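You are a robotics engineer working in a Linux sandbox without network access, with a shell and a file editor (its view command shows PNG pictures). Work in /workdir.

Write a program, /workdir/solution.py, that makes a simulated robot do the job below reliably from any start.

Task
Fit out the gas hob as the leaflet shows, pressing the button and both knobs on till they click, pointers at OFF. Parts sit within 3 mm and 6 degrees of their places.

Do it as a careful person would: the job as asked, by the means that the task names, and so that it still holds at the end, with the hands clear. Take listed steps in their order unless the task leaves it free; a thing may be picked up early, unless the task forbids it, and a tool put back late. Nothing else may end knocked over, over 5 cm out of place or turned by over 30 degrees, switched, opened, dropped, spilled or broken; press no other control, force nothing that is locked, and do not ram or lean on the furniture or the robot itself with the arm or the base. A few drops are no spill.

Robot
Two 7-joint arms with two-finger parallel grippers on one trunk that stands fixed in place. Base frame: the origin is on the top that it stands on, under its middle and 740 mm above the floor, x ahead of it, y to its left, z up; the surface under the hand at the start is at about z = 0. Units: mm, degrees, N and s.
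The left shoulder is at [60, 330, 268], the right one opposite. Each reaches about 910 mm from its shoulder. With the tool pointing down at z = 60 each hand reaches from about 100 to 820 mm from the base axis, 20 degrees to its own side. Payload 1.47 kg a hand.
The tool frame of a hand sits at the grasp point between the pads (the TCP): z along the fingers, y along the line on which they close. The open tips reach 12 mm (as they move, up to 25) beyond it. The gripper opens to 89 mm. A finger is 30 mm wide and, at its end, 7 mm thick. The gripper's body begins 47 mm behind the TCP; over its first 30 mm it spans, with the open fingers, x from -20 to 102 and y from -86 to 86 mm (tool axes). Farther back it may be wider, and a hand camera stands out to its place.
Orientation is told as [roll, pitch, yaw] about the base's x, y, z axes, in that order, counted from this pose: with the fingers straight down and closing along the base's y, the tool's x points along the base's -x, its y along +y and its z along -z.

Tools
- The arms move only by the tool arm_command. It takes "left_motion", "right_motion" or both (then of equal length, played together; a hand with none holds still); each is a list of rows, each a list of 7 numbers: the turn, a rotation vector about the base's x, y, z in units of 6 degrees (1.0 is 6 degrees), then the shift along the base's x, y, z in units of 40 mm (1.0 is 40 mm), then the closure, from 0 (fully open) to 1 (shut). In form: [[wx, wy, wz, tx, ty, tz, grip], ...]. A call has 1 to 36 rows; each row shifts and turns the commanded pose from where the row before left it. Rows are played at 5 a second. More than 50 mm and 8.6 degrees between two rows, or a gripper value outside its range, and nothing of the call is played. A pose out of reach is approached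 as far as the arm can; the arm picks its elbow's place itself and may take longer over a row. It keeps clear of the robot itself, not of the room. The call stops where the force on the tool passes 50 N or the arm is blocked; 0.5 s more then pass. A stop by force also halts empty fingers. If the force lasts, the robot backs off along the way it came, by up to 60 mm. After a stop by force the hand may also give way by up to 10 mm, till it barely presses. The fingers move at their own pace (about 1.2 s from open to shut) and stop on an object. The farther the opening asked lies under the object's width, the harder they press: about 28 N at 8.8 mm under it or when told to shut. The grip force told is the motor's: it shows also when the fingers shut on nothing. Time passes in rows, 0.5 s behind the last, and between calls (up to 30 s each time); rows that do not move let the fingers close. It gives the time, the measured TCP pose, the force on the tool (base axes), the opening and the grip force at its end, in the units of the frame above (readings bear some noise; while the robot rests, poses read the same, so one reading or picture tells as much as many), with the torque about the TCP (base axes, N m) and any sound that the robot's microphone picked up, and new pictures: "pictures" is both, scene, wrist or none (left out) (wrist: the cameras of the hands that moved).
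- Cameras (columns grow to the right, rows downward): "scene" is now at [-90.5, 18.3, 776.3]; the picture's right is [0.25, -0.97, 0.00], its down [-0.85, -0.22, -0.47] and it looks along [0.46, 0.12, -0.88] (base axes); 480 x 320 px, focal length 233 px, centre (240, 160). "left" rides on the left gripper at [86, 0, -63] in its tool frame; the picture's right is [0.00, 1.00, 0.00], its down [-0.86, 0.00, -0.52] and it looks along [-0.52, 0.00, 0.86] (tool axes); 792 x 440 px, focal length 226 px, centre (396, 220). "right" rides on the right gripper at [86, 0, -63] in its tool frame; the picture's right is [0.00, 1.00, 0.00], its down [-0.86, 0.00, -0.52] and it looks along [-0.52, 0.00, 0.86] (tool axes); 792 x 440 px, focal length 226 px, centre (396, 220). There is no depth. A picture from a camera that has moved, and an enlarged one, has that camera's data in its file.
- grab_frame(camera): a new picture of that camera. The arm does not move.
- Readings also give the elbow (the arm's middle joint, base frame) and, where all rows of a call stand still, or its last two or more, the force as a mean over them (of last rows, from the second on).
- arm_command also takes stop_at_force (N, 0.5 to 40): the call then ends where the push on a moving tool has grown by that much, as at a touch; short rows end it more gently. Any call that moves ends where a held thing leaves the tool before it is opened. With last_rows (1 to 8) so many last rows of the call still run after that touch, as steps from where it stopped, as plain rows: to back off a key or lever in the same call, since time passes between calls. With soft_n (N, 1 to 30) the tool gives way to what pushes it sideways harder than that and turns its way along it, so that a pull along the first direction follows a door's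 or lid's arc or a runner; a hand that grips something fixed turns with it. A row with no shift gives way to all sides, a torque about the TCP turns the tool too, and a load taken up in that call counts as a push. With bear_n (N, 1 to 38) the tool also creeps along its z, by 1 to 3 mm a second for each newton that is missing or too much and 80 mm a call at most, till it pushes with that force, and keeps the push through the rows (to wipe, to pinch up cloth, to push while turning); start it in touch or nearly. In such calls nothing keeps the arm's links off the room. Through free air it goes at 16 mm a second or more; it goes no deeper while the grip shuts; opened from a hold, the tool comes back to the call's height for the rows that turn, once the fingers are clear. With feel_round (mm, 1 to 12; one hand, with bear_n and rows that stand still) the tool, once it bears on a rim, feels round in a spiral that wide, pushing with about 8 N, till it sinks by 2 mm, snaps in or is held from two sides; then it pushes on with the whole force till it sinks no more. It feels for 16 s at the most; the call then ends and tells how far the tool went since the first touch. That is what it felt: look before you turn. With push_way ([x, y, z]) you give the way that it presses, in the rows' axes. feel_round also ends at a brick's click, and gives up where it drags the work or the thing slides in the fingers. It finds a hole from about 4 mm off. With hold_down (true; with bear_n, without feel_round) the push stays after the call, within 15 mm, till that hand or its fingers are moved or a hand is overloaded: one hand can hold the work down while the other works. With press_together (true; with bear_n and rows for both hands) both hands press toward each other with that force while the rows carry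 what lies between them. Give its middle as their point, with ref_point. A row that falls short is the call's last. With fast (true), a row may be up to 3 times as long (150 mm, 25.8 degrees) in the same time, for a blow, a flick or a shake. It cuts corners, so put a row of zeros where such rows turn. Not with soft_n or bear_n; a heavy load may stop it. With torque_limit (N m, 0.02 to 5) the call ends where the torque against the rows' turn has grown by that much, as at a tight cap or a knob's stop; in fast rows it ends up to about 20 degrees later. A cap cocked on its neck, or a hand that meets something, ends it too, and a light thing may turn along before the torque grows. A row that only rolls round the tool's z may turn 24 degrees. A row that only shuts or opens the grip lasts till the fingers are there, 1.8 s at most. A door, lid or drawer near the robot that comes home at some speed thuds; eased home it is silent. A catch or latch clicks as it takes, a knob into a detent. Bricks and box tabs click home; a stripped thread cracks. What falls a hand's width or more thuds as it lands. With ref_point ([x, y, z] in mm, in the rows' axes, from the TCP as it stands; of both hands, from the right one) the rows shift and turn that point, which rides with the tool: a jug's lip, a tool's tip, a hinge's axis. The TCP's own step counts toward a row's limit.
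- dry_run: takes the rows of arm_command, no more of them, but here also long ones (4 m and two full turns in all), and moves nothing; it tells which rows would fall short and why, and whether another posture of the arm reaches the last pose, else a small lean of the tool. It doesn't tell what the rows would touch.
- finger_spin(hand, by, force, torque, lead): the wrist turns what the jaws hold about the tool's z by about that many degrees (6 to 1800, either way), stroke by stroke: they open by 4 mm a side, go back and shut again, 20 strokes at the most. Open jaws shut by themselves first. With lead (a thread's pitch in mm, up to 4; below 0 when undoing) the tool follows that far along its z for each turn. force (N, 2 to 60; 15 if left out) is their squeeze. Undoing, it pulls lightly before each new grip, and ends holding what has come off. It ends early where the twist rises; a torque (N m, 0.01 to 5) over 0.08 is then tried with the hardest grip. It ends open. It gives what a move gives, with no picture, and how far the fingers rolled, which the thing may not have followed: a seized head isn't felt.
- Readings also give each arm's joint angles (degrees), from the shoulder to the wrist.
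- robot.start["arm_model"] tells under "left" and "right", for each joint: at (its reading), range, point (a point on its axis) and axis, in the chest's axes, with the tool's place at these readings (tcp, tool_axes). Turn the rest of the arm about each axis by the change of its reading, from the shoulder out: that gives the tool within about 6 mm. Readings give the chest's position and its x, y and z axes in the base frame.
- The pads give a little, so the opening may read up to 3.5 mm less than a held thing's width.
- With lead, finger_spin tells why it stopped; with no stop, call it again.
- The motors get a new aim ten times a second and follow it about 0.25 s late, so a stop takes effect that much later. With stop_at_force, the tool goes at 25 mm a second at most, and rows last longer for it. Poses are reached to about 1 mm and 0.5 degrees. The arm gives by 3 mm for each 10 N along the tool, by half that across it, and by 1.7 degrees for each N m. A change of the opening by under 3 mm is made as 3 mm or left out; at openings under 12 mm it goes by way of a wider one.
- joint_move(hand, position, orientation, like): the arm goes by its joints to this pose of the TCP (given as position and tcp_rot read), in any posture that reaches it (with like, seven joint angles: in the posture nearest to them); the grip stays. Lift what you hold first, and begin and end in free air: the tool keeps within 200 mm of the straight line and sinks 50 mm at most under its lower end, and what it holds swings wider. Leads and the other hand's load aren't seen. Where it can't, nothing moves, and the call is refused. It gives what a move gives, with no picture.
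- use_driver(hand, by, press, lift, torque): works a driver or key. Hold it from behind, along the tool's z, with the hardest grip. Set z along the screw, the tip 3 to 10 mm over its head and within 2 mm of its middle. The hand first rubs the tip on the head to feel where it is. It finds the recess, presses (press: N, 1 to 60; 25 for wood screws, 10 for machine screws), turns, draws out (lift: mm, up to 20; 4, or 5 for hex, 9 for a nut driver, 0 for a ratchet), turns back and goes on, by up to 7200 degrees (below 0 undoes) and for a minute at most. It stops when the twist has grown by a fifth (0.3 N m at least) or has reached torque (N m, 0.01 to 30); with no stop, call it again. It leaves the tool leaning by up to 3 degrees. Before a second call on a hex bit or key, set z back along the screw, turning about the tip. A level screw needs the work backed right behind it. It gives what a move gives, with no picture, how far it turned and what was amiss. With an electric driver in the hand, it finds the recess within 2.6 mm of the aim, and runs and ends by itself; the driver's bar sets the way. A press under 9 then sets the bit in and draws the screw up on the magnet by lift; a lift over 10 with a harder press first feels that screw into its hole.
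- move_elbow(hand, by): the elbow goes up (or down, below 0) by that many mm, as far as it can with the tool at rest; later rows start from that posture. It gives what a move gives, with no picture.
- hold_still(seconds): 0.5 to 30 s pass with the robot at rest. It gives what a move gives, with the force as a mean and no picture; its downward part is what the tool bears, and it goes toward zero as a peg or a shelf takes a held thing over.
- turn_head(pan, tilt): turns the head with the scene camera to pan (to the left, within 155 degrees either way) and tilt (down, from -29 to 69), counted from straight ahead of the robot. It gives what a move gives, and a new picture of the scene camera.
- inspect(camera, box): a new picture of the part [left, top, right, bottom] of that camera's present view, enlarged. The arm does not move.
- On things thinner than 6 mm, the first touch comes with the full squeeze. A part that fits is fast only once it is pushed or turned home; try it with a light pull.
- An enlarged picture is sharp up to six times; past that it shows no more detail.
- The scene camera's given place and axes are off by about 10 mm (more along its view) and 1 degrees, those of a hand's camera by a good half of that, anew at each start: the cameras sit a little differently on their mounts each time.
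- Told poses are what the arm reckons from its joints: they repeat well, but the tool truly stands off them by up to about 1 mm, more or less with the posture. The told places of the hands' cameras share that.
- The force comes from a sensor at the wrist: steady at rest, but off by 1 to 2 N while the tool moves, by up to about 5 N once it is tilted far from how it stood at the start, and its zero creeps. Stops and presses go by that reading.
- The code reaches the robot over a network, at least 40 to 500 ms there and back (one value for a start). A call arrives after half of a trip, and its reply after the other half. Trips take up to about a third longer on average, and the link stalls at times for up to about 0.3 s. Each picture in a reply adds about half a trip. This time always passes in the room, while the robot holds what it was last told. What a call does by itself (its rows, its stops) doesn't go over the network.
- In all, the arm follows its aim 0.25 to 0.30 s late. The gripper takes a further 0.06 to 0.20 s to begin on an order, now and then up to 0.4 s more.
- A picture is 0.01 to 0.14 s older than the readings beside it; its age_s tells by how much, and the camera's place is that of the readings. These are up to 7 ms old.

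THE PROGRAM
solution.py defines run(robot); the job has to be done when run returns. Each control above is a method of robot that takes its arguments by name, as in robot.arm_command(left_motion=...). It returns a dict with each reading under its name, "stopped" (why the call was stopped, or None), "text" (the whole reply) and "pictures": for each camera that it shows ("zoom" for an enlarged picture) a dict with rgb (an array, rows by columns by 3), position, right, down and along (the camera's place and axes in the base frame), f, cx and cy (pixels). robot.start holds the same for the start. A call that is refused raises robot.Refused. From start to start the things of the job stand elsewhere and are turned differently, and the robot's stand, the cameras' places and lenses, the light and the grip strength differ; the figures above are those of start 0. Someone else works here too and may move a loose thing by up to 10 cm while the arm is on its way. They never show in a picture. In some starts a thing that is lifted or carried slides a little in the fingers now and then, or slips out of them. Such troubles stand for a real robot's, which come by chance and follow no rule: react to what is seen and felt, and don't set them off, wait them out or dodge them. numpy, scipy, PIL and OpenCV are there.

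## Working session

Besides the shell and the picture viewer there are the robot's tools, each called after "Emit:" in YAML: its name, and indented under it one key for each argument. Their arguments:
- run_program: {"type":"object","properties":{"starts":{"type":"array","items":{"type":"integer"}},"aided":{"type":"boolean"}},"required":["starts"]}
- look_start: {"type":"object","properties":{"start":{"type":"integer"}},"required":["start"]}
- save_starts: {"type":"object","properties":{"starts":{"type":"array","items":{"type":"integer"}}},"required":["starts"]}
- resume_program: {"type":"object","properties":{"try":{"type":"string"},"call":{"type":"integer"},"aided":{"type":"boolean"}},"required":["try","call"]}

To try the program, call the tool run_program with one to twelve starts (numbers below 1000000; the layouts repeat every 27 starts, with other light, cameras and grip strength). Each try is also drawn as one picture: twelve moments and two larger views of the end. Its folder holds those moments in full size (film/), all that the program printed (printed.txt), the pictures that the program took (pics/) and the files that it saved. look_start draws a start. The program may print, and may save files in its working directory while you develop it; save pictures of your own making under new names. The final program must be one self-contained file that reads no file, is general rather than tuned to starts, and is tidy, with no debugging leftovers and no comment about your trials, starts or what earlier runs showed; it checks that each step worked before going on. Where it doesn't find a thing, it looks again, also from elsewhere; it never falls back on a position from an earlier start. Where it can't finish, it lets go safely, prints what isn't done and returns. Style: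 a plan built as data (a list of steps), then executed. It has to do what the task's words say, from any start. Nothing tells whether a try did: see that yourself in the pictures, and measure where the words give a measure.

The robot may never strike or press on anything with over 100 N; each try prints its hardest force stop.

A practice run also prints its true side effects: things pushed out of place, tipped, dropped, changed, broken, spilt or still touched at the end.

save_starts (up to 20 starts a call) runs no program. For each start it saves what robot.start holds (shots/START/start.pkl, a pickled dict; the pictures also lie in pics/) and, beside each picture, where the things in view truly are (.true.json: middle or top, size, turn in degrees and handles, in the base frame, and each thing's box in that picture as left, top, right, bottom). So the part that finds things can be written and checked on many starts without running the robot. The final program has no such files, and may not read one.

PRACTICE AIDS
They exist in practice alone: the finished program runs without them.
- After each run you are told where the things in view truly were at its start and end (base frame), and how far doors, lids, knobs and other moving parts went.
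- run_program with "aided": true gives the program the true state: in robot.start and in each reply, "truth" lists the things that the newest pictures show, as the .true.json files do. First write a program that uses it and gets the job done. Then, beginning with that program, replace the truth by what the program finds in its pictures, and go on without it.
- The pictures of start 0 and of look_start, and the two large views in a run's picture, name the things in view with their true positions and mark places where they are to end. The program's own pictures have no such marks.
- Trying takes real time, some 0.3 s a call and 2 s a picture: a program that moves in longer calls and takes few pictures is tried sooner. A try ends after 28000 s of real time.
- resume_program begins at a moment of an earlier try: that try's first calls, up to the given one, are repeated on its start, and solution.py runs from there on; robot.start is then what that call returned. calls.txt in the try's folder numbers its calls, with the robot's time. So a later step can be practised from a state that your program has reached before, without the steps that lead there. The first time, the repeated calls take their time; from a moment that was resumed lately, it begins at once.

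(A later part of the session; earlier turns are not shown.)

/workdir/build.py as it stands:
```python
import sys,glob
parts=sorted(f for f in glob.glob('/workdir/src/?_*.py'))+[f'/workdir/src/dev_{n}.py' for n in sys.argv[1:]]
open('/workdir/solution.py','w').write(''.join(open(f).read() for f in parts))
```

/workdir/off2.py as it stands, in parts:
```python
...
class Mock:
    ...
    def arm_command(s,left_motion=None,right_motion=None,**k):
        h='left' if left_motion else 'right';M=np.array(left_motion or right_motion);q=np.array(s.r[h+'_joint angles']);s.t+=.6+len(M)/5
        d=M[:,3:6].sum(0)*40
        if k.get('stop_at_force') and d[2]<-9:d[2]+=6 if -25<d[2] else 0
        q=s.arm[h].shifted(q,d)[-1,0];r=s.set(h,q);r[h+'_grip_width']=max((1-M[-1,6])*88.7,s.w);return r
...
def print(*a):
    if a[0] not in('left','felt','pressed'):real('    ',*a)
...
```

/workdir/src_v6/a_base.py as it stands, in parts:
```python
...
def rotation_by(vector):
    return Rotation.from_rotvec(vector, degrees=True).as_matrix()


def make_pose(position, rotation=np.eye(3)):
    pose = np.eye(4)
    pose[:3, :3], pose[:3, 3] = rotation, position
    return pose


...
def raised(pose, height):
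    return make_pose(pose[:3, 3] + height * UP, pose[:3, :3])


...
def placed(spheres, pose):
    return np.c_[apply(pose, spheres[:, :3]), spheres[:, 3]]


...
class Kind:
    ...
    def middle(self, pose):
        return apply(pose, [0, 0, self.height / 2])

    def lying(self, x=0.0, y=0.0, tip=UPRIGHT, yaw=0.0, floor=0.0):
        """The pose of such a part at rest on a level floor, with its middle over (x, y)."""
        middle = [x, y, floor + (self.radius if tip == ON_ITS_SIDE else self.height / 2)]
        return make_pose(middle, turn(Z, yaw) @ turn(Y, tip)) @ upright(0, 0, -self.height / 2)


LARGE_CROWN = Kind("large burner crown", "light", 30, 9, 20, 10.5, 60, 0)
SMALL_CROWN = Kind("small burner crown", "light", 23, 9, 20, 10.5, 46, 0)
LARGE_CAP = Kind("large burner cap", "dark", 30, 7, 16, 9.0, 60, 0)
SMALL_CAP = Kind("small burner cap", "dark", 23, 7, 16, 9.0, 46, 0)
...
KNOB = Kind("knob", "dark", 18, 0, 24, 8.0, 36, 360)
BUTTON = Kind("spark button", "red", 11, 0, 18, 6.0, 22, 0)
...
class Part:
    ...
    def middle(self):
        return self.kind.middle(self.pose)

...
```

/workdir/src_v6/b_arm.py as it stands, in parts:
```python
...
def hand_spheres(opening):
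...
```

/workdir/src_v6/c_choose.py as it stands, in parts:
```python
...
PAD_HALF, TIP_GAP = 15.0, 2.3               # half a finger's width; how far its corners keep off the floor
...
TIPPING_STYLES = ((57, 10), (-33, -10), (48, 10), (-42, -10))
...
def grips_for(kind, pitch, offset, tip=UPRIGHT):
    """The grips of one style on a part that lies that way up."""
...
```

```bash
cd /workdir && python3 build.py && python3 lint.py | head -2 && cp solution.py final_v7.py && rm -rf src_v7 && cp -r src src_v7 && cat src/dev_wedge.py && cat src/dev_flip.py && python3 build.py log wedge
```

```text
never loaded: ['_', '__init__', '__post_init__']
2303 lines; longest 120


# ======== harness: lay knobs and button on their side under the plate, at any angle
def work_through(self, plan):
    self.eyes.find_bench(); self.eyes.survey(); self.eyes.refine_bench(); bench = self.bench
    random = np.random.default_rng(int(bench.hob[0, 3]))
    for _ in range(3):
        if plan[6] not in bench.fitted: self.attempt(plan[6])
    for step in plan[7:]:
        kind = step.kind; TAG[0] = 'upset ' + kind.name
        try:
            self.eyes.look_for(kind); part = next(p for p in bench.loose if p.kind is kind)
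            for _ in range(3):
                move = self.chooser.without(part).lay_ready(part, ON_ITS_SIDE)
                if not move: raise Setback('cannot tip it')
                self.take(move); self.put_down(move.hand, move.onward); self.eyes.look_for(kind); part = bench.loose[-1]
                if tip_of(part.pose) == ON_ITS_SIDE: break
            part = next((p for p in bench.loose if p.kind is kind and tip_of(p.pose) == ON_ITS_SIDE), None)
            if not part: raise Setback('not on its side')
            ch = self.chooser.without(part); lump = Part(kind, kind.lying(*part.middle[:2], UPSIDE_DOWN))
            def places():
                for _ in range(25):
                    s = random.choice([-1, 1]); r = kind.radius + 3
                    xy = (random.uniform(-200, 200), s * (BODY_HALF[1] + r)) if random.random() < .7 else (s * (BODY_HALF[0] + r), random.uniform(-90, 90))
                    yield kind.lying(*apply(bench.hob, [*xy, 0])[:2], UPSIDE_DOWN)
            got = next(((h, g, p) for h, g in ch.taking_ways(lump, [(24, -8), (-24, 8), (-33, 6), (24, -12), (-24, 12)]) for p in places() if ch.leaving(h, g, p, free=True)), None)
            print('== upset', kind.name, got and apply(inverse(bench.hob), kind.middle(got[2])).round(), 'call', self.rig.n)
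            if got:
                hand, grip, place = got
                self.take(Move(hand, lump, replace(grip, play=kind.width - kind.height), None))
                print('   pinched', hand.opening, 'axis to jaws', round(math.degrees(math.acos(abs(part.pose[:3, 2] @ hand.pose[:3, 1])))))
                d, place = self.bring_over(hand, place, True)
                hand.glide(d.above(1), 5, stop_at_force=5); hand.glide(raised(d.pose, 1), 5, stop_at_force=5)
                load = hand.load; hand.held = None; hand.set_opening(kind.width + 10); hand.glide(d.above(1), 5); bench.doubt(load); self.clear_hands()
        except Setback as s:
            print('SETBACK', s); self.clear_hands()
        LIMIT[0] = self.rig.n + 260
        for _ in range(20):
            if step not in bench.fitted: self.attempt(step)
        LIMIT[0] = 1e9
Fitter.work_through = work_through
LIMIT = [1e9]
def limited(s, r, *a):
    if s.rig.n > LIMIT[0]: LIMIT[0] = 1e9; raise DeadEnd('HARNESS LIMIT')
after(Eyes, 'view', limited)
after(Fitter, 'grasp', lambda s, r, m: m.grip.play and print('   PINCH', m.hand.opening))


# ======== harness: upset each part once before it is fitted
def work_through(self, plan):
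    self.eyes.find_bench(); self.eyes.survey(); self.eyes.refine_bench(); bench = self.bench
    random = np.random.default_rng(int(bench.hob[0, 3]))
    for index, step in enumerate(plan):
        kind = step.kind; TAG[0] = 'upset ' + kind.name
        how = 'hob' if kind is SUPPORT else random.choice(['side', 'hob', 'toss', 'toss'] if index < 4 else ['hob', 'hob', 'toss'])
        print('== upset', kind.name, how, 'call', self.rig.n); print('UPSET', kind.name, how)
        try:
            self.eyes.look_for(kind); part = next(p for p in bench.loose if p.kind is kind)
            move = how != 'hob' and replace(self.chooser, bench=bench.less(part)).lay_ready(part, ON_ITS_SIDE) or self.chooser.choose(step)
            self.take(move); hand = move.hand
            if how == 'side' and move.onward is not None: self.put_down(hand, move.onward)
            else:
                for _ in range(40):
                    spot = apply(bench.hob, [random.uniform(-170, 100), random.uniform(-80, 80), 110 + 5 * (index > 5)]) if how == 'hob' else np.r_[self.chooser.free_spots(part, [hand])[0], 45]
                    if how == 'hob' and kind is SUPPORT: spot = bench.seat(step)[:3, 3] + [*random.uniform(-45, 45, 2), 70]
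                    pose = kind.lying(*spot[:2], 0 if how == 'hob' else random.uniform(125, 150), random.uniform(0, 360), spot[2] + 15 * (how != 'hob'))
                    goal = next((q for a in range(0, 360, 30) for q in [hand.posture_for(pose @ upright(0, 0, 0, a) @ hand.held.tool, 8)] if q is not None), None)
                    if goal is not None and hand.try_travel(goal): break
                else: raise Setback('no place to drop it')
                load = hand.load; hand.held = None; hand.set_opening(kind.width + 20); bench.doubt(load); self.clear_hands()
        except Setback as s:
            print('SETBACK', s); self.clear_hands()
        LIMIT[0] = self.rig.n + 260
        for _ in range(20):
            todo = first(s for s in plan[:index + 1] if s not in bench.fitted)
            if todo: self.attempt(todo)
        LIMIT[0] = 1e9
Fitter.work_through = work_through
LIMIT = [1e9]
def limited(s, r, *a):
    if s.rig.n > LIMIT[0]: LIMIT[0] = 1e9; raise DeadEnd('HARNESS LIMIT')
after(Eyes, 'wide', limited)
```

Emit:
run_program:
  starts: [18,21]
  aided: true

```text
start 18: the program ran to its end; ended at 915 s after 481 calls; force stops 0; side effects: none; picture: runs/052_start18/film.png
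truly, at the start (base frame, mm): gas hob middle [330.0, 271.0, 33.0], turned -94.0 degrees; large burner crown middle [506.0, 355.0, 10.0], turned 96.0 degrees; large burner cap middle [109.0, 648.0, 8.0], turned 10.0 degrees; pan support middle [410.0, 643.0, 24.0], turned 84.0 degrees; small burner crown middle [117.0, 194.0, 10.0], turned 20.0 degrees; small burner cap middle [204.0, -84.0, 8.0], turned 47.0 degrees; pan support middle [506.0, -97.0, 24.0], turned 11.0 degrees; hob knob middle [176.0, 456.0, 12.0], turned -157.0 degrees; hob knob middle [160.0, 1.0, 12.0], turned -129.0 degrees; spark button middle [368.0, -157.0, 9.0], turned -122.0 degrees; gas hob leaflet middle [678.0, 285.0, 133.0], turned -95.0 degrees
truly, at the end (base frame, mm): gas hob middle [330.0, 271.0, 33.0], turned -94.0 degrees; pan support middle [410.0, 643.0, 24.0], turned 84.0 degrees; small burner crown middle [117.0, 194.0, 10.0], turned 20.0 degrees; small burner cap middle [204.0, -84.0, 8.0], turned 47.0 degrees; pan support middle [506.0, -97.0, 24.0], turned 11.0 degrees; hob knob middle [314.0, 89.0, 56.0], turned -94.0 degrees; hob knob middle [388.0, 83.0, 56.0], turned -94.0 degrees; spark button middle [242.0, 94.0, 53.0], turned 113.0 degrees

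start 21: the program ran to its end; ended at 649 s after 364 calls; force stops 0; side effects: none; picture: runs/052_start21/film.png
truly, at the start (base frame, mm): gas hob middle [431.0, -316.0, 33.0], turned 60.0 degrees; large burner crown middle [103.0, -190.0, 10.0], turned -65.0 degrees; large burner cap middle [351.0, -74.0, 8.0], turned 127.0 degrees; pan support middle [301.0, 163.0, 24.0], turned -40.0 degrees; small burner crown middle [727.0, -504.0, 10.0], turned 58.0 degrees; small burner cap middle [482.0, -636.0, 8.0], turned -178.0 degrees; pan support middle [820.0, -374.0, 24.0], turned -122.0 degrees; hob knob middle [237.0, -171.0, 12.0], turned 114.0 degrees; hob knob middle [660.0, -435.0, 12.0], turned -169.0 degrees; spark button middle [580.0, -543.0, 9.0], turned 53.0 degrees; gas hob leaflet middle [686.0, -22.0, 133.0], turned -45.0 degrees
truly, at the end (base frame, mm): gas hob middle [431.0, -316.0, 33.0], turned 60.0 degrees; large burner crown middle [103.0, -190.0, 10.0], turned -65.0 degrees; large burner cap middle [351.0, -74.0, 8.0], turned 127.0 degrees; pan support middle [301.0, 163.0, 24.0], turned -40.0 degrees; small burner crown middle [727.0, -504.0, 10.0], turned 58.0 degrees; small burner cap middle [482.0, -636.0, 8.0], turned -178.0 degrees; pan support middle [820.0, -374.0, 24.0], turned -122.0 degrees; hob knob middle [460.0, -121.0, 56.0], turned 60.0 degrees; hob knob middle [524.0, -158.0, 56.0], turned 61.0 degrees; spark button middle [587.0, -194.0, 53.0], turned -177.0 degrees; gas hob leaflet middle [686.0, -22.0, 133.0], turned -45.0 degrees
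```

```bash
cd /workdir; python3 build.py; for s in 18 21; do echo "--- $s"; grep -v "on seat True\|home True\|touch; " runs/052_start$s/out.txt | cut -c1-170 | head -70; done
```

```text
--- 18
hob [330.2 270.8] -94.3 leaflet [680.8 284.7] parts 9 [12.5 -3.3  9.4 -0.  -0.5  0.1] [-2.4  7.9 -5.1  0.6  0.  -0. ]
== rear knob, pointer at OFF call 53 t 95.8 pic 17
   move left 0 [159.   0.  12.]  
   SLID pic 23 [ 0.5 -0.8 -0.1] tilt 0.3 0.98 0.66
   76 134.3 arm_command left [388.5, 82.6, 77.3] [-0.1, -1.5, 146.4] w 36.0 the left went: [1.0, 0.3, 0.1] stopped in row 8 (left hand): it sank and bears again, or is he
   86 149.9 arm_command left [387.4, 83.9, 92.4] [0.0, 0.0, 146.5] w 0.0 heard: snap
   scout [216. 590.] pic 32 3 -> [251. 624.  12.] t180 0.94 5s
   close [251. 624.] pic 35 3 -> [251. 624.  12.] t180 0.89 0s
   scout [218. 625.] pic 38 3 -> [219. 625.  18.] t90 0.74 ((219.0, 624.0, 18.0), 90) 5s
   close [219. 625.] pic 41 3 -> [219. 624.  18.] t90 0.86 ((219.0, 624.0, 18.0), 90) 0s
== upset knob [235.  58.  12.] call 148
   PINCH 40.4
   pinched 40.4 axis to jaws 44
== front knob, pointer at OFF call 166 t 298.3 pic 42
   scout [370.  32.] pic 44 3 -> [369.  32.  18.] t90 0.80 ((388.0, 83.0, 56.0), 0) ((369.0, 31.0, 18.0), 90) 7s
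   close [369.  32.] pic 47 3 -> [369.  32.  18.] t90 0.94 ((388.0, 83.0, 56.0), 0) ((369.0, 31.0, 18.0), 90) 1s
   move right 12 [369.  32.  12.] (array([308., -49.]), 180)  TILT 180
   PINCH 24.0
   scout [308. -49.] pic 50 3 -> [297. -46.  18.] t90 0.92 ((388.0, 83.0, 56.0), 0) ((297.0, -46.0, 18.0), 90) 7s
   close [297. -46.] pic 53 3 -> [296. -46.  18.] t90 0.93 ((297.0, -46.0, 18.0), 90) 0s
   move right 48 [296. -46.  18.] (array([308., -49.]), 0)  TILT 90
   scout [308. -49.] pic 56 3 -> [309. -49.  12.] t0 0.88 ((388.0, 83.0, 56.0), 0) ((308.0, -49.0, 12.0), 0) 7s
   close [309. -49.] pic 59 3 -> [308. -49.  12.] t0 0.81 ((308.0, -49.0, 12.0), 0) 0s
   move right 0 [308. -49.  12.]  
   262 502.4 arm_command right [314.0, 87.2, 77.6] [0.2, 0.2, -79.6] w 35.5 the right went: [-0.3, -0.9, -8.7] stopped in row 8 (right hand): it sank and bears again, or 
   272 517.7 arm_command right [314.3, 88.1, 92.0] [0.5, 0.1, -79.5] w 0.0 heard: snap
   scout [ 336. -156.] pic 75 3 -> [ 333. -152.   11.] t90 0.89 -> [423. -44.  11.] t90 0.41 ((333.0, -152.0, 11.0), 90) 3s
   close [ 333. -152.] pic 78 3 -> [ 333. -152.   11.] t90 0.89 ((333.0, -152.0, 11.0), 90) 0s
== upset spark button [142. 114.   9.] call 317
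   PINCH 25.9
   pinched 25.9 axis to jaws 61
== spark button call 333 t 623.8 pic 79
   scout [433. 120.] pic 81 3 -> [434. 121.  11.] t84 0.78 ((435.0, 121.0, 11.0), 90) 11s
   close [434. 121.] pic 84 3 -> [434. 121.  11.] t90 0.78 ((435.0, 121.0, 11.0), 90) 1s
   move left 24 [434. 121.   9.] (array([496., 113.]), 180)  TILT 180
   PINCH 25.9
   scout [496. 113.] pic 87 3 -> [496. 112.  11.] t90 0.81 ((496.0, 112.0, 11.0), 90) 9s
   close [496. 112.] pic 90 3 -> [496. 112.  11.] t90 0.81 ((496.0, 112.0, 11.0), 90) 0s
   move right 0 [496. 112.  11.] (array([489.,  70.]), 90)  TILT 90
   scout [493.  78.] pic 93 3 -> [494.  78.  11.] t90 0.96 -> [372. 107.  80.] t90 0.47 ((494.0, 78.0, 11.0), 90) 8s
   close [494.  78.] pic 96 3 -> [494.  78.  11.] t90 0.95 ((494.0, 78.0, 11.0), 90) 0s
   move left -33 [494.  78.  11.] (array([493.,  78.]), 0)  TILT 90
   scout [493.  78.] pic 99 3 -> [493.  77.   9.] t0 0.77 ((493.0, 77.0, 9.0), 0) 9s
   close [493.  77.] pic 102 3 -> [493.  77.   9.] t0 0.89 ((493.0, 77.0, 9.0), 0) 0s
   move left 0 [493.  77.   9.]  
   468 898.8 arm_command left [242.9, 93.8, 76.9] [0.2, 0.0, 131.3] w 22.1 the left went: [-1.1, 1.3, -5.5] stopped in row 8 (left hand): it sank and bears again, or is h
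   477 911.9 arm_command left [242.9, 93.5, 86.3] [0.3, 0.2, 131.3] w 0.0 heard: snap
Not done: small crown on its cup; large crown on its cup; small cap on its crown; large cap on its crown; pan support over the small burner; pan support over the large bu
real s 1386 cpu 141
--- 21
hob [ 431.5 -315.8] 60.4 leaflet [687.1 -18.4] parts 9 [ 0.2  1.2 -0.  -0.5  0.3 -0.1] [-2.  -2.4  5.9 -0.3 -0.3 -0.3]
== rear knob, pointer at OFF call 51 t 90.6 pic 17
   move left 0 [ 235. -171.   12.]  
   75 126.0 arm_command left [459.0, -120.1, 77.1] [0.3, 0.1, 105.3] w 36.0 the left went: [-0.4, 0.8, -9.0] stopped in row 8 (left hand): it sank and bears again, or is 
   84 139.1 arm_command left [459.7, -120.8, 91.4] [0.1, 0.0, 105.3] w 0.0 heard: snap
   scout [ 631. -431.] pic 32 3 -> [ 660. -471.   12.] t180 0.89 5s
   close [ 660. -471.] pic 35 3 -> [ 660. -471.   12.] t180 0.87 0s
   scout [ 631. -431.] pic 38 3 -> [ 633. -431.   18.] t90 0.85 ((633.0, -431.0, 18.0), 90) 5s
   close [ 633. -431.] pic 41 3 -> [ 633. -431.   18.] t90 0.84 ((633.0, -431.0, 18.0), 90) 0s
== upset knob [-154. -121.   12.] call 155
   PINCH 23.5
   pinched 23.5 axis to jaws 14
   166 291.0 joint_move right [540.5, -491.4, 128.4] [0.3, 23.7, -116.7] w 0.0 stopped (right hand): the held thing left the tool; the commanded pose is now the measured 
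SETBACK the knob slipped out of the fingers
== front knob, pointer at OFF call 167 t 291.7 pic 42
   scout [ 548. -476.] pic 44 3 -> [ 519. -426.   12.] t0 0.78 -> [ 488. -621.   18.] t90 0.46 ((519.0, -427.0, 12.0), 0) 7s
   close [ 519. -426.] pic 47 3 -> [ 519. -427.   12.] t0 0.83 ((519.0, -427.0, 12.0), 0) 1s
   move right 0 [ 519. -427.   12.]  
   SLID pic 51 [0.8 0.1 5.1] tilt 0.9 1.00 0.67
   on seat False knob 1.7 mm 0.5 deg 0.91 1.00 pic 54
   210 365.2 arm_command right [524.4, -158.1, 92.0] [-0.1, -0.1, 45.5] w 0.0 heard: snap
   scout [ 582. -530.] pic 62 3 -> [ 592. -547.    9.] t180 0.85 ((591.0, -547.0, 9.0), 180) 6s
   close [ 592. -547.] pic 65 3 -> [ 592. -547.    9.] t180 0.89 ((591.0, -547.0, 9.0), 180) 0s
   scout [ 607. -554.] pic 68 3 -> [ 603. -595.    9.] t0 0.85 ((602.0, -595.0, 9.0), 0) 4s
   close [ 603. -595.] pic 71 3 -> [ 602. -595.    9.] t0 0.82 ((602.0, -595.0, 9.0), 0) 0s
   scout [ 607. -604.] pic 78 3 -> [ 620. -597.    9.] t180 0.84 ((620.0, -597.0, 9.0), 180) 3s
   close [ 620. -597.] pic 81 3 -> [ 620. -597.    9.] t180 0.90 ((620.0, -597.0, 9.0), 180) 0s
SETBACK not on its side
== spark button call 302 t 545.2 pic 82
   move right 57 [ 620. -597.    9.] (array([ 607., -613.]), 90)  TILT 180
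   scout [ 607. -604.] pic 84 3 -> [ 607. -637.    9.] t0 0.82 ((606.0, -637.0, 9.0), 0) 3s
   close [ 607. -637.] pic 87 3 -> [ 607. -637.    9.] t0 0.82 ((606.0, -637.0, 9.0), 0) 0s
   move right 0 [ 607. -637.    9.]  
   350 631.4 arm_command right [585.1, -194.2, 76.2] [-0.3, 1.3, -164.0] w 21.5 the right went: [-1.8, -0.8, 0.0] stopped in row 8 (right hand): it sank and bears again, 
   360 646.1 arm_command right [586.8, -193.5, 86.0] [-0.1, 0.6, -164.0] w 0.0 heard: snap
Not done: small crown on its cup; large crown on its cup; small cap on its crown; large cap on its crown; pan support over the small burner; pan support over the large bu
real s 1034 cpu 74
```

```bash
cd /workdir && sed -n 300,330p runs/052_start21/calls.txt | tr '\n' ';'; ls runs/052_start21/pics | grep png | tail -22 | tr '\n' ' '; sed -n '/^class Kind/,/^class Bench/p' src/a_base.py
```

```text
300 542.1 s inspect;301 545.2 s joint_move;302 545.3 s inspect;303 548.9 s arm_command;304 550.7 s joint_move;305 551.4 s arm_command;306 552.8 s arm_command;307 553.6 s arm_command;308 555.7 s arm_command;309 557.1 s arm_command;310 559.2 s arm_command;311 564.2 s joint_move;312 568.8 s arm_command;313 570.0 s arm_command;314 571.4 s arm_command;315 572.9 s arm_command;316 577.0 s joint_move;317 577.1 s inspect;318 580.2 s joint_move;319 580.3 s inspect;320 583.5 s joint_move;321 583.5 s inspect;322 591.9 s joint_move;323 592.0 s inspect;324 595.1 s joint_move;325 595.2 s inspect;326 598.5 s joint_move;327 598.5 s inspect;328 601.4 s arm_command;329 604.6 s joint_move;330 604.7 s grab_frame;323_zoom.png 334_zoom.png 336_zoom.png 338_zoom.png 340_zoom.png 342_zoom.png 344_zoom.png 360_zoom.png 362_zoom.png 365_zoom.png 367_zoom.png 369_zoom.png 371_zoom.png 374_right.png 377_right.png 381_zoom.png 383_zoom.png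 386_zoom.png 388_right.png 389_zoom.png 399_zoom.png 409_zoom.png class Kind:
    """A kind of part. Its frame stands on the middle of its foot."""
    name: str
    colour: str
    radius: float       # of the rim, or half the side of a pan support
    rim: float          # height at which the rim begins
    height: float
    tip_height: float   # of the fingertips above the foot, when it is gripped
    width: float        # between the fingers, when it is gripped
    period: float       # it looks the same after this turn; 0 for any turn

    def middle(self, pose):
        return apply(pose, [0, 0, self.height / 2])

    def lying(self, x=0.0, y=0.0, tip=UPRIGHT, yaw=0.0, floor=0.0):
        """The pose of such a part at rest on a level floor, with its middle over (x, y)."""
        middle = [x, y, floor + (self.radius if tip == ON_ITS_SIDE else self.height / 2)]
        return make_pose(middle, turn(Z, yaw) @ turn(Y, tip)) @ upright(0, 0, -self.height / 2)


LARGE_CROWN = Kind("large burner crown", "light", 30, 9, 20, 10.5, 60, 0)
SMALL_CROWN = Kind("small burner crown", "light", 23, 9, 20, 10.5, 46, 0)
LARGE_CAP = Kind("large burner cap", "dark", 30, 7, 16, 9.0, 60, 0)
SMALL_CAP = Kind("small burner cap", "dark", 23, 7, 16, 9.0, 46, 0)
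SUPPORT = Kind("pan support", "dark", 79, 28, 48, 37.5, 8, 90)
KNOB = Kind("knob", "dark", 18, 0, 24, 8.0, 36, 360)
BUTTON = Kind("spark button", "red", 11, 0, 18, 6.0, 22, 0)
ROUND_KINDS = (LARGE_CROWN, SMALL_CROWN, LARGE_CAP, SMALL_CAP, KNOB, BUTTON)
SUPPORT_LEG = 74.0      # the legs stand this far from the middle along both axes
SUPPORT_HOLD = 42.0     # a pan support is taken by one of its bars, this far from the middle

# The hob's x points to its controls and its y from the spindles to their OFF dots.
PLATE_HALF, PLATE_Z = np.array([229.5, 114.7]), 42.0
BODY_HALF, BODY_Z = PLATE_HALF - 15, 40.0
LARGE_CUP, SMALL_CUP, CUP_Z = (-135.0, 0.0), (42.0, 0.0), 56.0
SPINDLES, BUTTON_STEM = ((183.0, 72.0), (183.0, -2.0)), (183.0, -74.0)
OFF_DOTS = ((183.2, 99.4), (183.2, 25.3))
ELECTRODES = ((42, 32), (53, 31), (-135, 39), (-124, 38))
SOCKETS = ((116, 74), (-32, -74), (-61, 74), (-209, -74))

LEAFLET_HALF, LEAFLET_HEIGHT, LEAFLET_LEAN = np.array([210.0, 96.5]), 268.0, 0.48
END_ROOM = 140.0        # a wall may stand this far beyond either end of the bench


@dataclass(frozen=True)
class Step:
    """Put one part on its seat, given in the hob's frame; some are then pressed on till they click."""
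    label: str
    kind: Kind
    seat: tuple
    lead: float             # this far above its seat the part first meets the hob
    press: bool = False


PLAN = [
    Step("small crown on its cup", SMALL_CROWN, (*SMALL_CUP, 47.0), 9.0),
    Step("large crown on its cup", LARGE_CROWN, (*LARGE_CUP, 47.0), 9.0),
    Step("small cap on its crown", SMALL_CAP, (*SMALL_CUP, 60.0), 7.0),
    Step("large cap on its crown", LARGE_CAP, (*LARGE_CUP, 60.0), 7.0),
    Step("pan support over the small burner", SUPPORT, (*SMALL_CUP, 42.0), 5.0),
    Step("pan support over the large burner", SUPPORT, (*LARGE_CUP, 42.0), 5.0),
    Step("rear knob, pointer at OFF", KNOB, (*SPINDLES[0], 45.0), 11.0, press=True),
    Step("front knob, pointer at OFF", KNOB, (*SPINDLES[1], 45.0), 11.0, press=True),
    Step("spark button", BUTTON, (*BUTTON_STEM, 45.0), 8.5, press=True),
]


# ----------------------------------------------------------------------------------------------------
# What is known of the bench

@dataclass
class Block:
    """An obstacle: an upright box with rounded corners. Its +y face may lean back."""
    pose: np.ndarray
    half: tuple
    rounding: float
    top: float
    bottom: float = -1000.0
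    lean: float = 0.0

    def sideways(self, points):
        flat = (points[..., :2] - self.pose[:2, 3]) @ self.pose[:2, :2]
        outside = np.abs(flat) - self.half
        if self.lean:
            face = (flat[..., 1] - self.half[1] + self.lean * points[..., 2]) / math.hypot(1, self.lean)
            outside[..., 1] = np.maximum(outside[..., 1], face)
        return norm(np.maximum(outside, 0)) + np.minimum(outside.max(-1), 0) - self.rounding

    def distance(self, points):
        beside = self.sideways(points)
        beyond = np.maximum(points[..., 2] - self.top, self.bottom - points[..., 2])
        inside = np.minimum(np.maximum(beside, beyond), 0)
        return np.hypot(np.maximum(beside, 0), np.maximum(beyond, 0)) + inside

    def hides(self, points, eye, margin=3.0):
        """Whether the block, less its rounding, stands between the eye and the points."""
        faces = np.array([[1, 0, 0], [-1, 0, 0], [0, 1, self.lean], [0, -1, 0], [0, 0, 1], [0, 0, -1]])
        limits = np.r_[np.repeat(self.half, 2) + margin, self.top - 1, margin - self.bottom]
        at_points, at_eye = (apply(inverse(self.pose), p) @ faces.T - limits for p in (points, eye))
        crossing = at_points / np.where(at_points == at_eye, 1e-9, at_points - at_eye)
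        enters = np.where(at_points > 0, np.where(at_eye > 0, 2, crossing), 0).max(-1)
        return enters < np.where((at_points <= 0) & (at_eye > 0), crossing, 1).min(-1)


@dataclass(eq=False)
class Part:
    kind: Kind
    pose: np.ndarray
    is_confirmed: bool = False      # by a close look, or by turning up again where it was missed

    @property
    def middle(self):
        return self.kind.middle(self.pose)

    @property
    def lowest(self):
        axis = self.pose[:3, 2]
        return self.middle[2] - abs(axis[2]) * self.kind.height / 2 - norm(axis[:2]) * self.kind.radius

    @property
    def stands_on_bench(self):
        return self.pose[2, 2] > 0.999 and self.pose[2, 3] < 3

    @property
    def block(self):
        kind, (x, y, z) = self.kind, self.middle
        top = 2 * z - self.lowest
        if kind is SUPPORT:
            return Block(upright(x, y, 0, yaw_of(self.pose)), (kind.radius, kind.radius), 0, top)
        return Block(upright(x, y), (0, 0), kind.radius, top)


@dataclass
class Bench:
```

```bash
cd /workdir && cat > solution.py <<'EOF'
def show(r, h):
    t = [(x['centre'], x.get('tilt')) for x in r.get('truth') or [] if 'button' in x['name']]
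    print(r[h+'_position'], r[h+'_tcp_rot'], 'F', r[h+'_wrist_force'], 'w', r[h+'_grip_width'], r.get('heard'), str(r.get('stopped'))[:20], t)
def run(robot):
    s = robot.start
    h = 'right'
    show(s, h)
    def cmd(rows, **k):
        r = robot.arm_command(**{h+'_motion': rows}, pictures='wrist', **k); show(r, h); return r
    cmd([[0,0,0,0,0,0,1]])
    cmd([[0,0,0,0,0,0,1-32/89]])
    cmd([[0,0,0,0,0,0,1-32/89]]*5)
    for _ in range(3): cmd([[0,0,0,0,0,0.25,1-32/89]])
EOF

```

```text
(no output)
```

Emit:
resume_program:
  try: "052_start21"
  call: 312
  aided: true

```text
start 21: the program ran to its end; ended at 575 s after 6 calls; force stops 0; side effects: none; picture: runs/053_start21/film.png
truly, at the start (base frame, mm): gas hob middle [431.0, -316.0, 33.0], turned 60.0 degrees; large burner crown middle [103.0, -190.0, 10.0], turned -65.0 degrees; large burner cap middle [351.0, -74.0, 8.0], turned 127.0 degrees; pan support middle [301.0, 163.0, 24.0], turned -40.0 degrees; small burner crown middle [727.0, -504.0, 10.0], turned 58.0 degrees; small burner cap middle [482.0, -636.0, 8.0], turned -178.0 degrees; pan support middle [820.0, -374.0, 24.0], turned -122.0 degrees; hob knob middle [237.0, -171.0, 12.0], turned 114.0 degrees; hob knob middle [660.0, -435.0, 12.0], turned -169.0 degrees; spark button middle [580.0, -543.0, 9.0], turned 53.0 degrees; gas hob leaflet middle [686.0, -22.0, 133.0], turned -45.0 degrees
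truly, at the end (base frame, mm): gas hob middle [431.0, -316.0, 33.0], turned 60.0 degrees; large burner crown middle [103.0, -190.0, 10.0], turned -65.0 degrees; large burner cap middle [351.0, -74.0, 8.0], turned 127.0 degrees; pan support middle [301.0, 163.0, 24.0], turned -40.0 degrees; small burner crown middle [727.0, -504.0, 10.0], turned 58.0 degrees; small burner cap middle [482.0, -636.0, 8.0], turned -178.0 degrees; pan support middle [820.0, -374.0, 24.0], turned -122.0 degrees; hob knob middle [460.0, -121.0, 56.0], turned 60.0 degrees; hob knob middle [524.0, -158.0, 56.0], turned 61.0 degrees; spark button middle [608.0, -638.0, 9.0], turned 151.0 degrees
[606.6, -623.4, 39.0] [0.0, -33.0, 90.0] F [0.2, 0.1, -0.2] w 22.0 None None [([607.0, -604.0, 23.0], 90)]
[606.6, -623.4, 39.3] [0.0, -33.0, 90.0] F [0.1, 0.4, -0.4] w 22.0 None None [([607.0, -604.0, 24.0], 90)]
[606.6, -623.4, 39.3] [0.0, -33.0, 90.0] F [0.0, 0.0, -0.3] w 32.0 None None [([608.0, -638.0, 9.0], 0)]
[606.6, -623.4, 39.3] [0.0, -33.0, 90.0] F [0.2, 0.4, -0.1] w 32.0 None None [([608.0, -638.0, 9.0], 0)]
[606.3, -623.4, 48.5] [0.0, -33.0, 89.9] F [0.2, 0.3, -0.6] w 32.0 None None [([608.0, -638.0, 9.0], 0)]
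[606.6, -623.2, 59.0] [0.0, -33.0, 89.9] F [0.2, 0.0, -0.4] w 32.0 None None [([608.0, -638.0, 9.0], 0)]
[606.2, -622.9, 69.2] [0.0, -33.0, 90.0] F [0.1, 0.5, -0.6] w 32.0 None None [([608.0, -638.0, 9.0], 0)]
```

```bash
cd /workdir && python3 build.py && sed -n '/^def hand_spheres/,/^class Arm/p' src/b_arm.py | head -60; grep -n "short_of\|\.turns(\|best_descent" src/*.py | cut -c1-150; sed -n '/^class Descent/,/^class RouteSearch/p' src/b_arm.py; python3 - <<'EOF'
from solution import *
for kind in (KNOB,BUTTON,SMALL_CAP,LARGE_CAP,SMALL_CROWN,LARGE_CROWN):
  for frm,to in ((180,90),(90,0)):
    for st in TIPPING_STYLES:
        for g in grips_for(kind,*st,frm)[:1]:
            place=kind.lying(0,0,to); mid=kind.middle(place); jaws=(place@g.tool)[:3,1]; out=[]
            for lean in (-18,-12,-6,0,6,12,18):
                p=make_pose(mid,rotation_by(lean*jaws))@make_pose(-mid)@place
                p=raised(p,-Part(kind,p).lowest)
                s=placed(hand_spheres(kind.width),p@g.tool); out.append(round(TIP_GAP-(s[:,2]-s[:,3]).min()))
            print(kind.name,frm,st,out)
EOF
```

```text
def hand_spheres(opening):
    tip, half = tip_reach(opening), opening / 2
    spheres = [(0, 0, -150, 42), (0, -14, -115, 40), (0, 14, -115, 40), (-42, 0, -118, 20),
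               (-42, 0, -95, 19), (90, 0, -73, 21), (68, 0, -92, 12), (50, 0, -103, 12)]
    spheres += beads((0, -30, -70), (0, 30, -70), 27, 3)
    for side in (1, -1):
        spheres += [(0, side * (half + 8), tip - 55, 15), (0, side * (half + 28), tip - 72, 15),
                    (0, side * (half + 14), tip - 88, 14)]
        spheres += beads((0, side * (half + 7), tip - 16), (0, side * (half + 7), tip - 40), 9, 3)
        for x in (-11, 0, 11):
            spheres += beads((x, side * (half + 3.5), tip - 4), (x, side * (half + 3.5), tip - 40), 4.2, 4)
    return np.array(spheres, float)


def part_spheres(kind):
    """Spheres that cover a part, in its own frame."""
    if kind is not SUPPORT:
        points = np.vstack([ring(kind.radius - 8, kind.height / 2, 8), [0, 0, kind.height / 2]])
        return np.c_[points, np.full(len(points), kind.height / 2)]
    side = np.array(beads((SUPPORT_LEG, -SUPPORT_LEG, 36), (SUPPORT_LEG, 50, 36), 10, 6)
                    + [(SUPPORT_LEG, SUPPORT_LEG, 6, 6)])
    return np.vstack([placed(side, upright(0, 0, 0, yaw)) for yaw in range(0, 360, 90)])


def bar_spheres():
    """Spheres that closely cover a pan support's bars, to tell what these hide."""
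    side = np.array(beads((SUPPORT_LEG, -SUPPORT_LEG, 33), (SUPPORT_LEG, 68, 33), 6, 24)
                    + beads((29, 0, 44), (SUPPORT_LEG, 0, 44), 5, 9))
    return np.vstack([placed(side, upright(0, 0, 0, yaw)) for yaw in range(0, 360, 90)])


class Arm:
src/c_choose.py:31:    def short_of(self, place):
src/c_choose.py:86:    def best_descent(self, hand, grip, place, opening, free=False, near=None):
src/c_choose.py:92:                    for angle in grip.turns(place, free)]
src/c_choose.py:96:        return self.best_descent(hand, grip, place, OPEN_TO_TAKE, free, near)
src/c_choose.py:99:        return self.best_descent(hand, grip, grip.short_of(place), OPEN_TO_LEAVE, free, near)
src/dev_log.py:48:    t = min((m.part.pose @ upright(0, 0, 0, a) @ m.grip.tool for a in m.grip.turns(m.part.pose, False)), key=lambda t: t[2, 2]); ret
class Descent:
    """A way straight down to a pose of the tool, or to beside it and then in on the level."""
    pose: np.ndarray
    beside: np.ndarray
    hover: np.ndarray       # posture at the top
    height: float
    cost: float

    def above(self, height):
        return make_pose(self.beside + height * UP) @ self.pose

    @property
    def top(self):
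        return self.pose[2, 3] + self.height


@dataclass
class Space:
    """The room that an arm has, with the spheres `on_tool` at its tool."""
    arm: Arm
    on_tool: np.ndarray
    blocks: list
    others: np.ndarray              # spheres of the other arm
    failed: list                    # hovering postures from which the way down proved blocked
    load_up: np.ndarray = None      # the direction in the tool's frame that is to stay vertical
    load_over: Bench = None         # the bench over which a load is to stay

    def to_things(self, centres, radii):
        """Distance of each sphere from the things. The bench top is known best and counts as farther."""
        heights = centres[..., 2] - radii
        gaps, all_radii = 3 * heights, np.broadcast_to(radii, heights.shape)
        for block in self.blocks:
            near = heights < block.top + 40
            gaps[near] = np.minimum(gaps[near], block.distance(centres[near]) - all_radii[near])
        return gaps

    def tool_clearance(self, pose, beside):
        """The least room that the tool has on the last stretch of a descent."""
        shifts = np.vstack([np.linspace(0, beside, 3), np.linspace(beside + 6 * UP, beside + 60 * UP, 10)])
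        return self.to_things(apply(pose, self.on_tool[:, :3]) + shifts[:, None], self.on_tool[:, 3]).min()

    def clearance(self, postures):
        """The room left in each posture: toward things, and toward the robot itself."""
        centres, radii, links = self.arm.spheres(postures, self.on_tool)
        things = (self.to_things(centres, radii) - LINK_MARGIN * (links < 6))[:, links > 1].min(1)
        fixed = np.vstack([self.others + [0, 0, 0, ARM_MARGIN], self.arm.column + [0, 0, 0, ARM_MARGIN],
                           np.add(MAST_SPHERES, [0, 0, 0, MAST_MARGIN])])
        moving = links > 1
        gaps = (cdist(centres[:, moving].reshape(-1, 3), fixed[:, :3]) - fixed[:, 3]).min(1)
        robot = (gaps.reshape(len(centres), -1) - radii[moving]).min(1)
        inner, outer = links < 2, links > 3
        between = norm(centres[:, inner, None] - centres[:, None, outer])
        own = (between - radii[inner, None] - radii[outer]).min((1, 2))
        return things, np.minimum(robot, own - ARM_MARGIN)

    def descent(self, pose, beside, height, near=None, squeeze=0.0):
        """The best descent on a tool pose from that high above it, or None.

        The arm may come nearer to the robot's body than its margins say by `squeeze`.
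        """
        bottom = make_pose(beside) @ pose
        postures = self.arm.solve(bottom) if self.tool_clearance(pose, beside) > LEAST_ROOM else []
        if not len(postures):
            return None

        def detour(candidates):
            return 0 if near is None else 0.5 * norm((candidates - near) * JOINT_WEIGHTS) + 60 * flips(candidates, near)

        postures = postures[np.argsort(self.arm.awkwardness(postures) + detour(postures))[:24]]
        things, robot = self.clearance(postures)
        postures = postures[np.minimum(things, robot + squeeze) > LEAST_ROOM][:8]
        if not len(postures):
            return None
        trail = self.arm.shifted(postures, height * UP, 4)
        things, robot = np.reshape(self.clearance(trail.reshape(-1, 7)), (2, *trail.shape[:2])).min(1)
        slack = self.arm.slack(trail).min(0)
        miss = norm(self.arm.tool_points(trail[-1]) - raised(bottom, height)[:3, 3])
        costs = (self.arm.awkwardness(postures) + np.abs(np.diff(trail, axis=0)).max((0, 2))
                 + 300 * abs(pose[Z, Y]) + 5 * np.maximum(14 - things, 0) + 4 * np.maximum(14 - robot, 0))
        for posture in self.failed:
            costs += 15 * np.maximum(30 - norm((trail[-1] - posture) * JOINT_WEIGHTS), 0)
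        usable = (np.minimum(things, robot + squeeze) > LEAST_ROOM) & (slack > 2.5) & (miss < 1) & (costs < 400)
        costs = np.where(usable, costs + detour(trail[-1]), np.inf)
        best = np.argmin(costs)
        return Descent(pose, beside, trail[-1, best], height, costs[best]) if usable[best] else None

    def load_inland(self, points):
        return self.load_over.inland(points) if self.load_over else np.full(len(points), np.inf)

    def leaning(self, postures):
        """How far a held part leans in each posture."""
        if self.load_up is None:
            return np.zeros(len(postures))
        return np.degrees(np.arccos(np.clip((self.arm.frames(postures)[0][6] @ self.load_up)[:, 2], -1, 1)))

    def levelled(self, posture, lowest):
        """The nearest posture in which the tool, or its load, hangs plumb at least that high."""
        pose = self.arm.tool_pose(posture)
        up = pose[:3, :3] @ (-UP if self.load_up is None else self.load_up)
        axis = unit(np.cross(up, UP)) * math.degrees(math.acos(np.clip(up[2], -1, 1)))
        position = [*pose[:2, 3], max(pose[2, 3], lowest)]
        found = self.arm.solve(make_pose(position, rotation_by(axis) @ pose[:3, :3]))
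        return found[np.argmin(norm((found - posture) * JOINT_WEIGHTS))] if len(found) else posture


class RouteSearch:
knob 180 (57, 10) [17, 4, -3, -3, -6, -9, -11]
knob 180 (-33, -10) [-2, 0, 2, 4, 4, 6, 18]
knob 180 (48, 10) [39, 26, 13, 0, -3, -5, -8]
knob 180 (-42, -10) [-5, -3, -1, 1, 1, 1, 1]
knob 90 (57, 10) [21, 9, 3, 4, 1, -2, -5]
knob 90 (-33, -10) [0, 3, 5, 8, 6, 8, 19]
knob 90 (48, 10) [42, 30, 18, 6, 3, 0, -3]
knob 90 (-42, -10) [-2, 1, 4, 6, 5, 4, 3]
spark button 180 (57, 10) [25, 12, 4, 4, 1, -2, -4]
spark button 180 (-33, -10) [5, 7, 9, 11, 11, 13, 26]
spark button 180 (48, 10) [47, 33, 20, 7, 4, 2, -1]
spark button 180 (-42, -10) [1, 4, 6, 8, 9, 9, 10]
spark button 90 (57, 10) [27, 14, 7, 7, 4, 2, -1]
spark button 90 (-33, -10) [4, 6, 9, 11, 10, 12, 24]
spark button 90 (48, 10) [47, 35, 21, 9, 6, 3, 1]
spark button 90 (-42, -10) [2, 5, 7, 9, 10, 10, 10]
small burner cap 180 (57, 10) [16, 2, -7, -8, -11, -14, -16]
small burner cap 180 (-33, -10) [-7, -5, -3, -1, -1, 3, 16]
small burner cap 180 (48, 10) [37, 23, 9, -4, -8, -10, -12]
small burner cap 180 (-42, -10) [-10, -8, -6, -4, -3, -2, -1]
small burner cap 90 (57, 10) [21, 10, 3, 4, 1, -3, -6]
small burner cap 90 (-33, -10) [-1, 2, 5, 8, 6, 7, 18]
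small burner cap 90 (48, 10) [41, 30, 18, 7, 3, -1, -4]
small burner cap 90 (-42, -10) [-3, 1, 4, 7, 5, 4, 2]
large burner cap 180 (57, 10) [11, -4, -14, -15, -18, -20, -22]
large burner cap 180 (-33, -10) [-13, -12, -10, -8, -8, -3, 10]
large burner cap 180 (48, 10) [31, 18, 4, -9, -15, -17, -19]
large burner cap 180 (-42, -10) [-17, -15, -13, -11, -10, -9, -8]
large burner cap 90 (57, 10) [20, 10, 3, 4, 0, -4, -8]
large burner cap 90 (-33, -10) [-3, 1, 4, 8, 6, 7, 16]
large burner cap 90 (48, 10) [40, 30, 19, 9, 2, -2, -6]
large burner cap 90 (-42, -10) [-5, -1, 3, 7, 5, 2, 0]
small burner crown 180 (57, 10) [14, 1, -8, -8, -11, -14, -16]
small burner crown 180 (-33, -10) [-7, -5, -3, -1, -1, 2, 14]
small burner crown 180 (48, 10) [36, 22, 9, -4, -8, -10, -12]
small burner crown 180 (-42, -10) [-10, -8, -6, -4, -3, -3, -2]
small burner crown 90 (57, 10) [18, 7, 0, 1, -2, -5, -9]
small burner crown 90 (-33, -10) [-4, -1, 2, 5, 3, 4, 15]
small burner crown 90 (48, 10) [38, 27, 16, 4, 0, -4, -7]
small burner crown 90 (-42, -10) [-5, -2, 1, 4, 2, 1, 0]
large burner crown 180 (57, 10) [9, -4, -15, -15, -18, -20, -22]
large burner crown 180 (-33, -10) [-13, -12, -10, -8, -8, -4, 8]
large burner crown 180 (48, 10) [30, 17, 4, -9, -15, -17, -19]
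large burner crown 180 (-42, -10) [-17, -15, -13, -11, -10, -10, -9]
large burner crown 90 (57, 10) [18, 7, 0, 1, -3, -7, -11]
large burner crown 90 (-33, -10) [-6, -2, 1, 5, 3, 4, 14]
large burner crown 90 (48, 10) [37, 27, 16, 6, -1, -5, -9]
large burner crown 90 (-42, -10) [-8, -4, 0, 4, 2, -1, -3]
```

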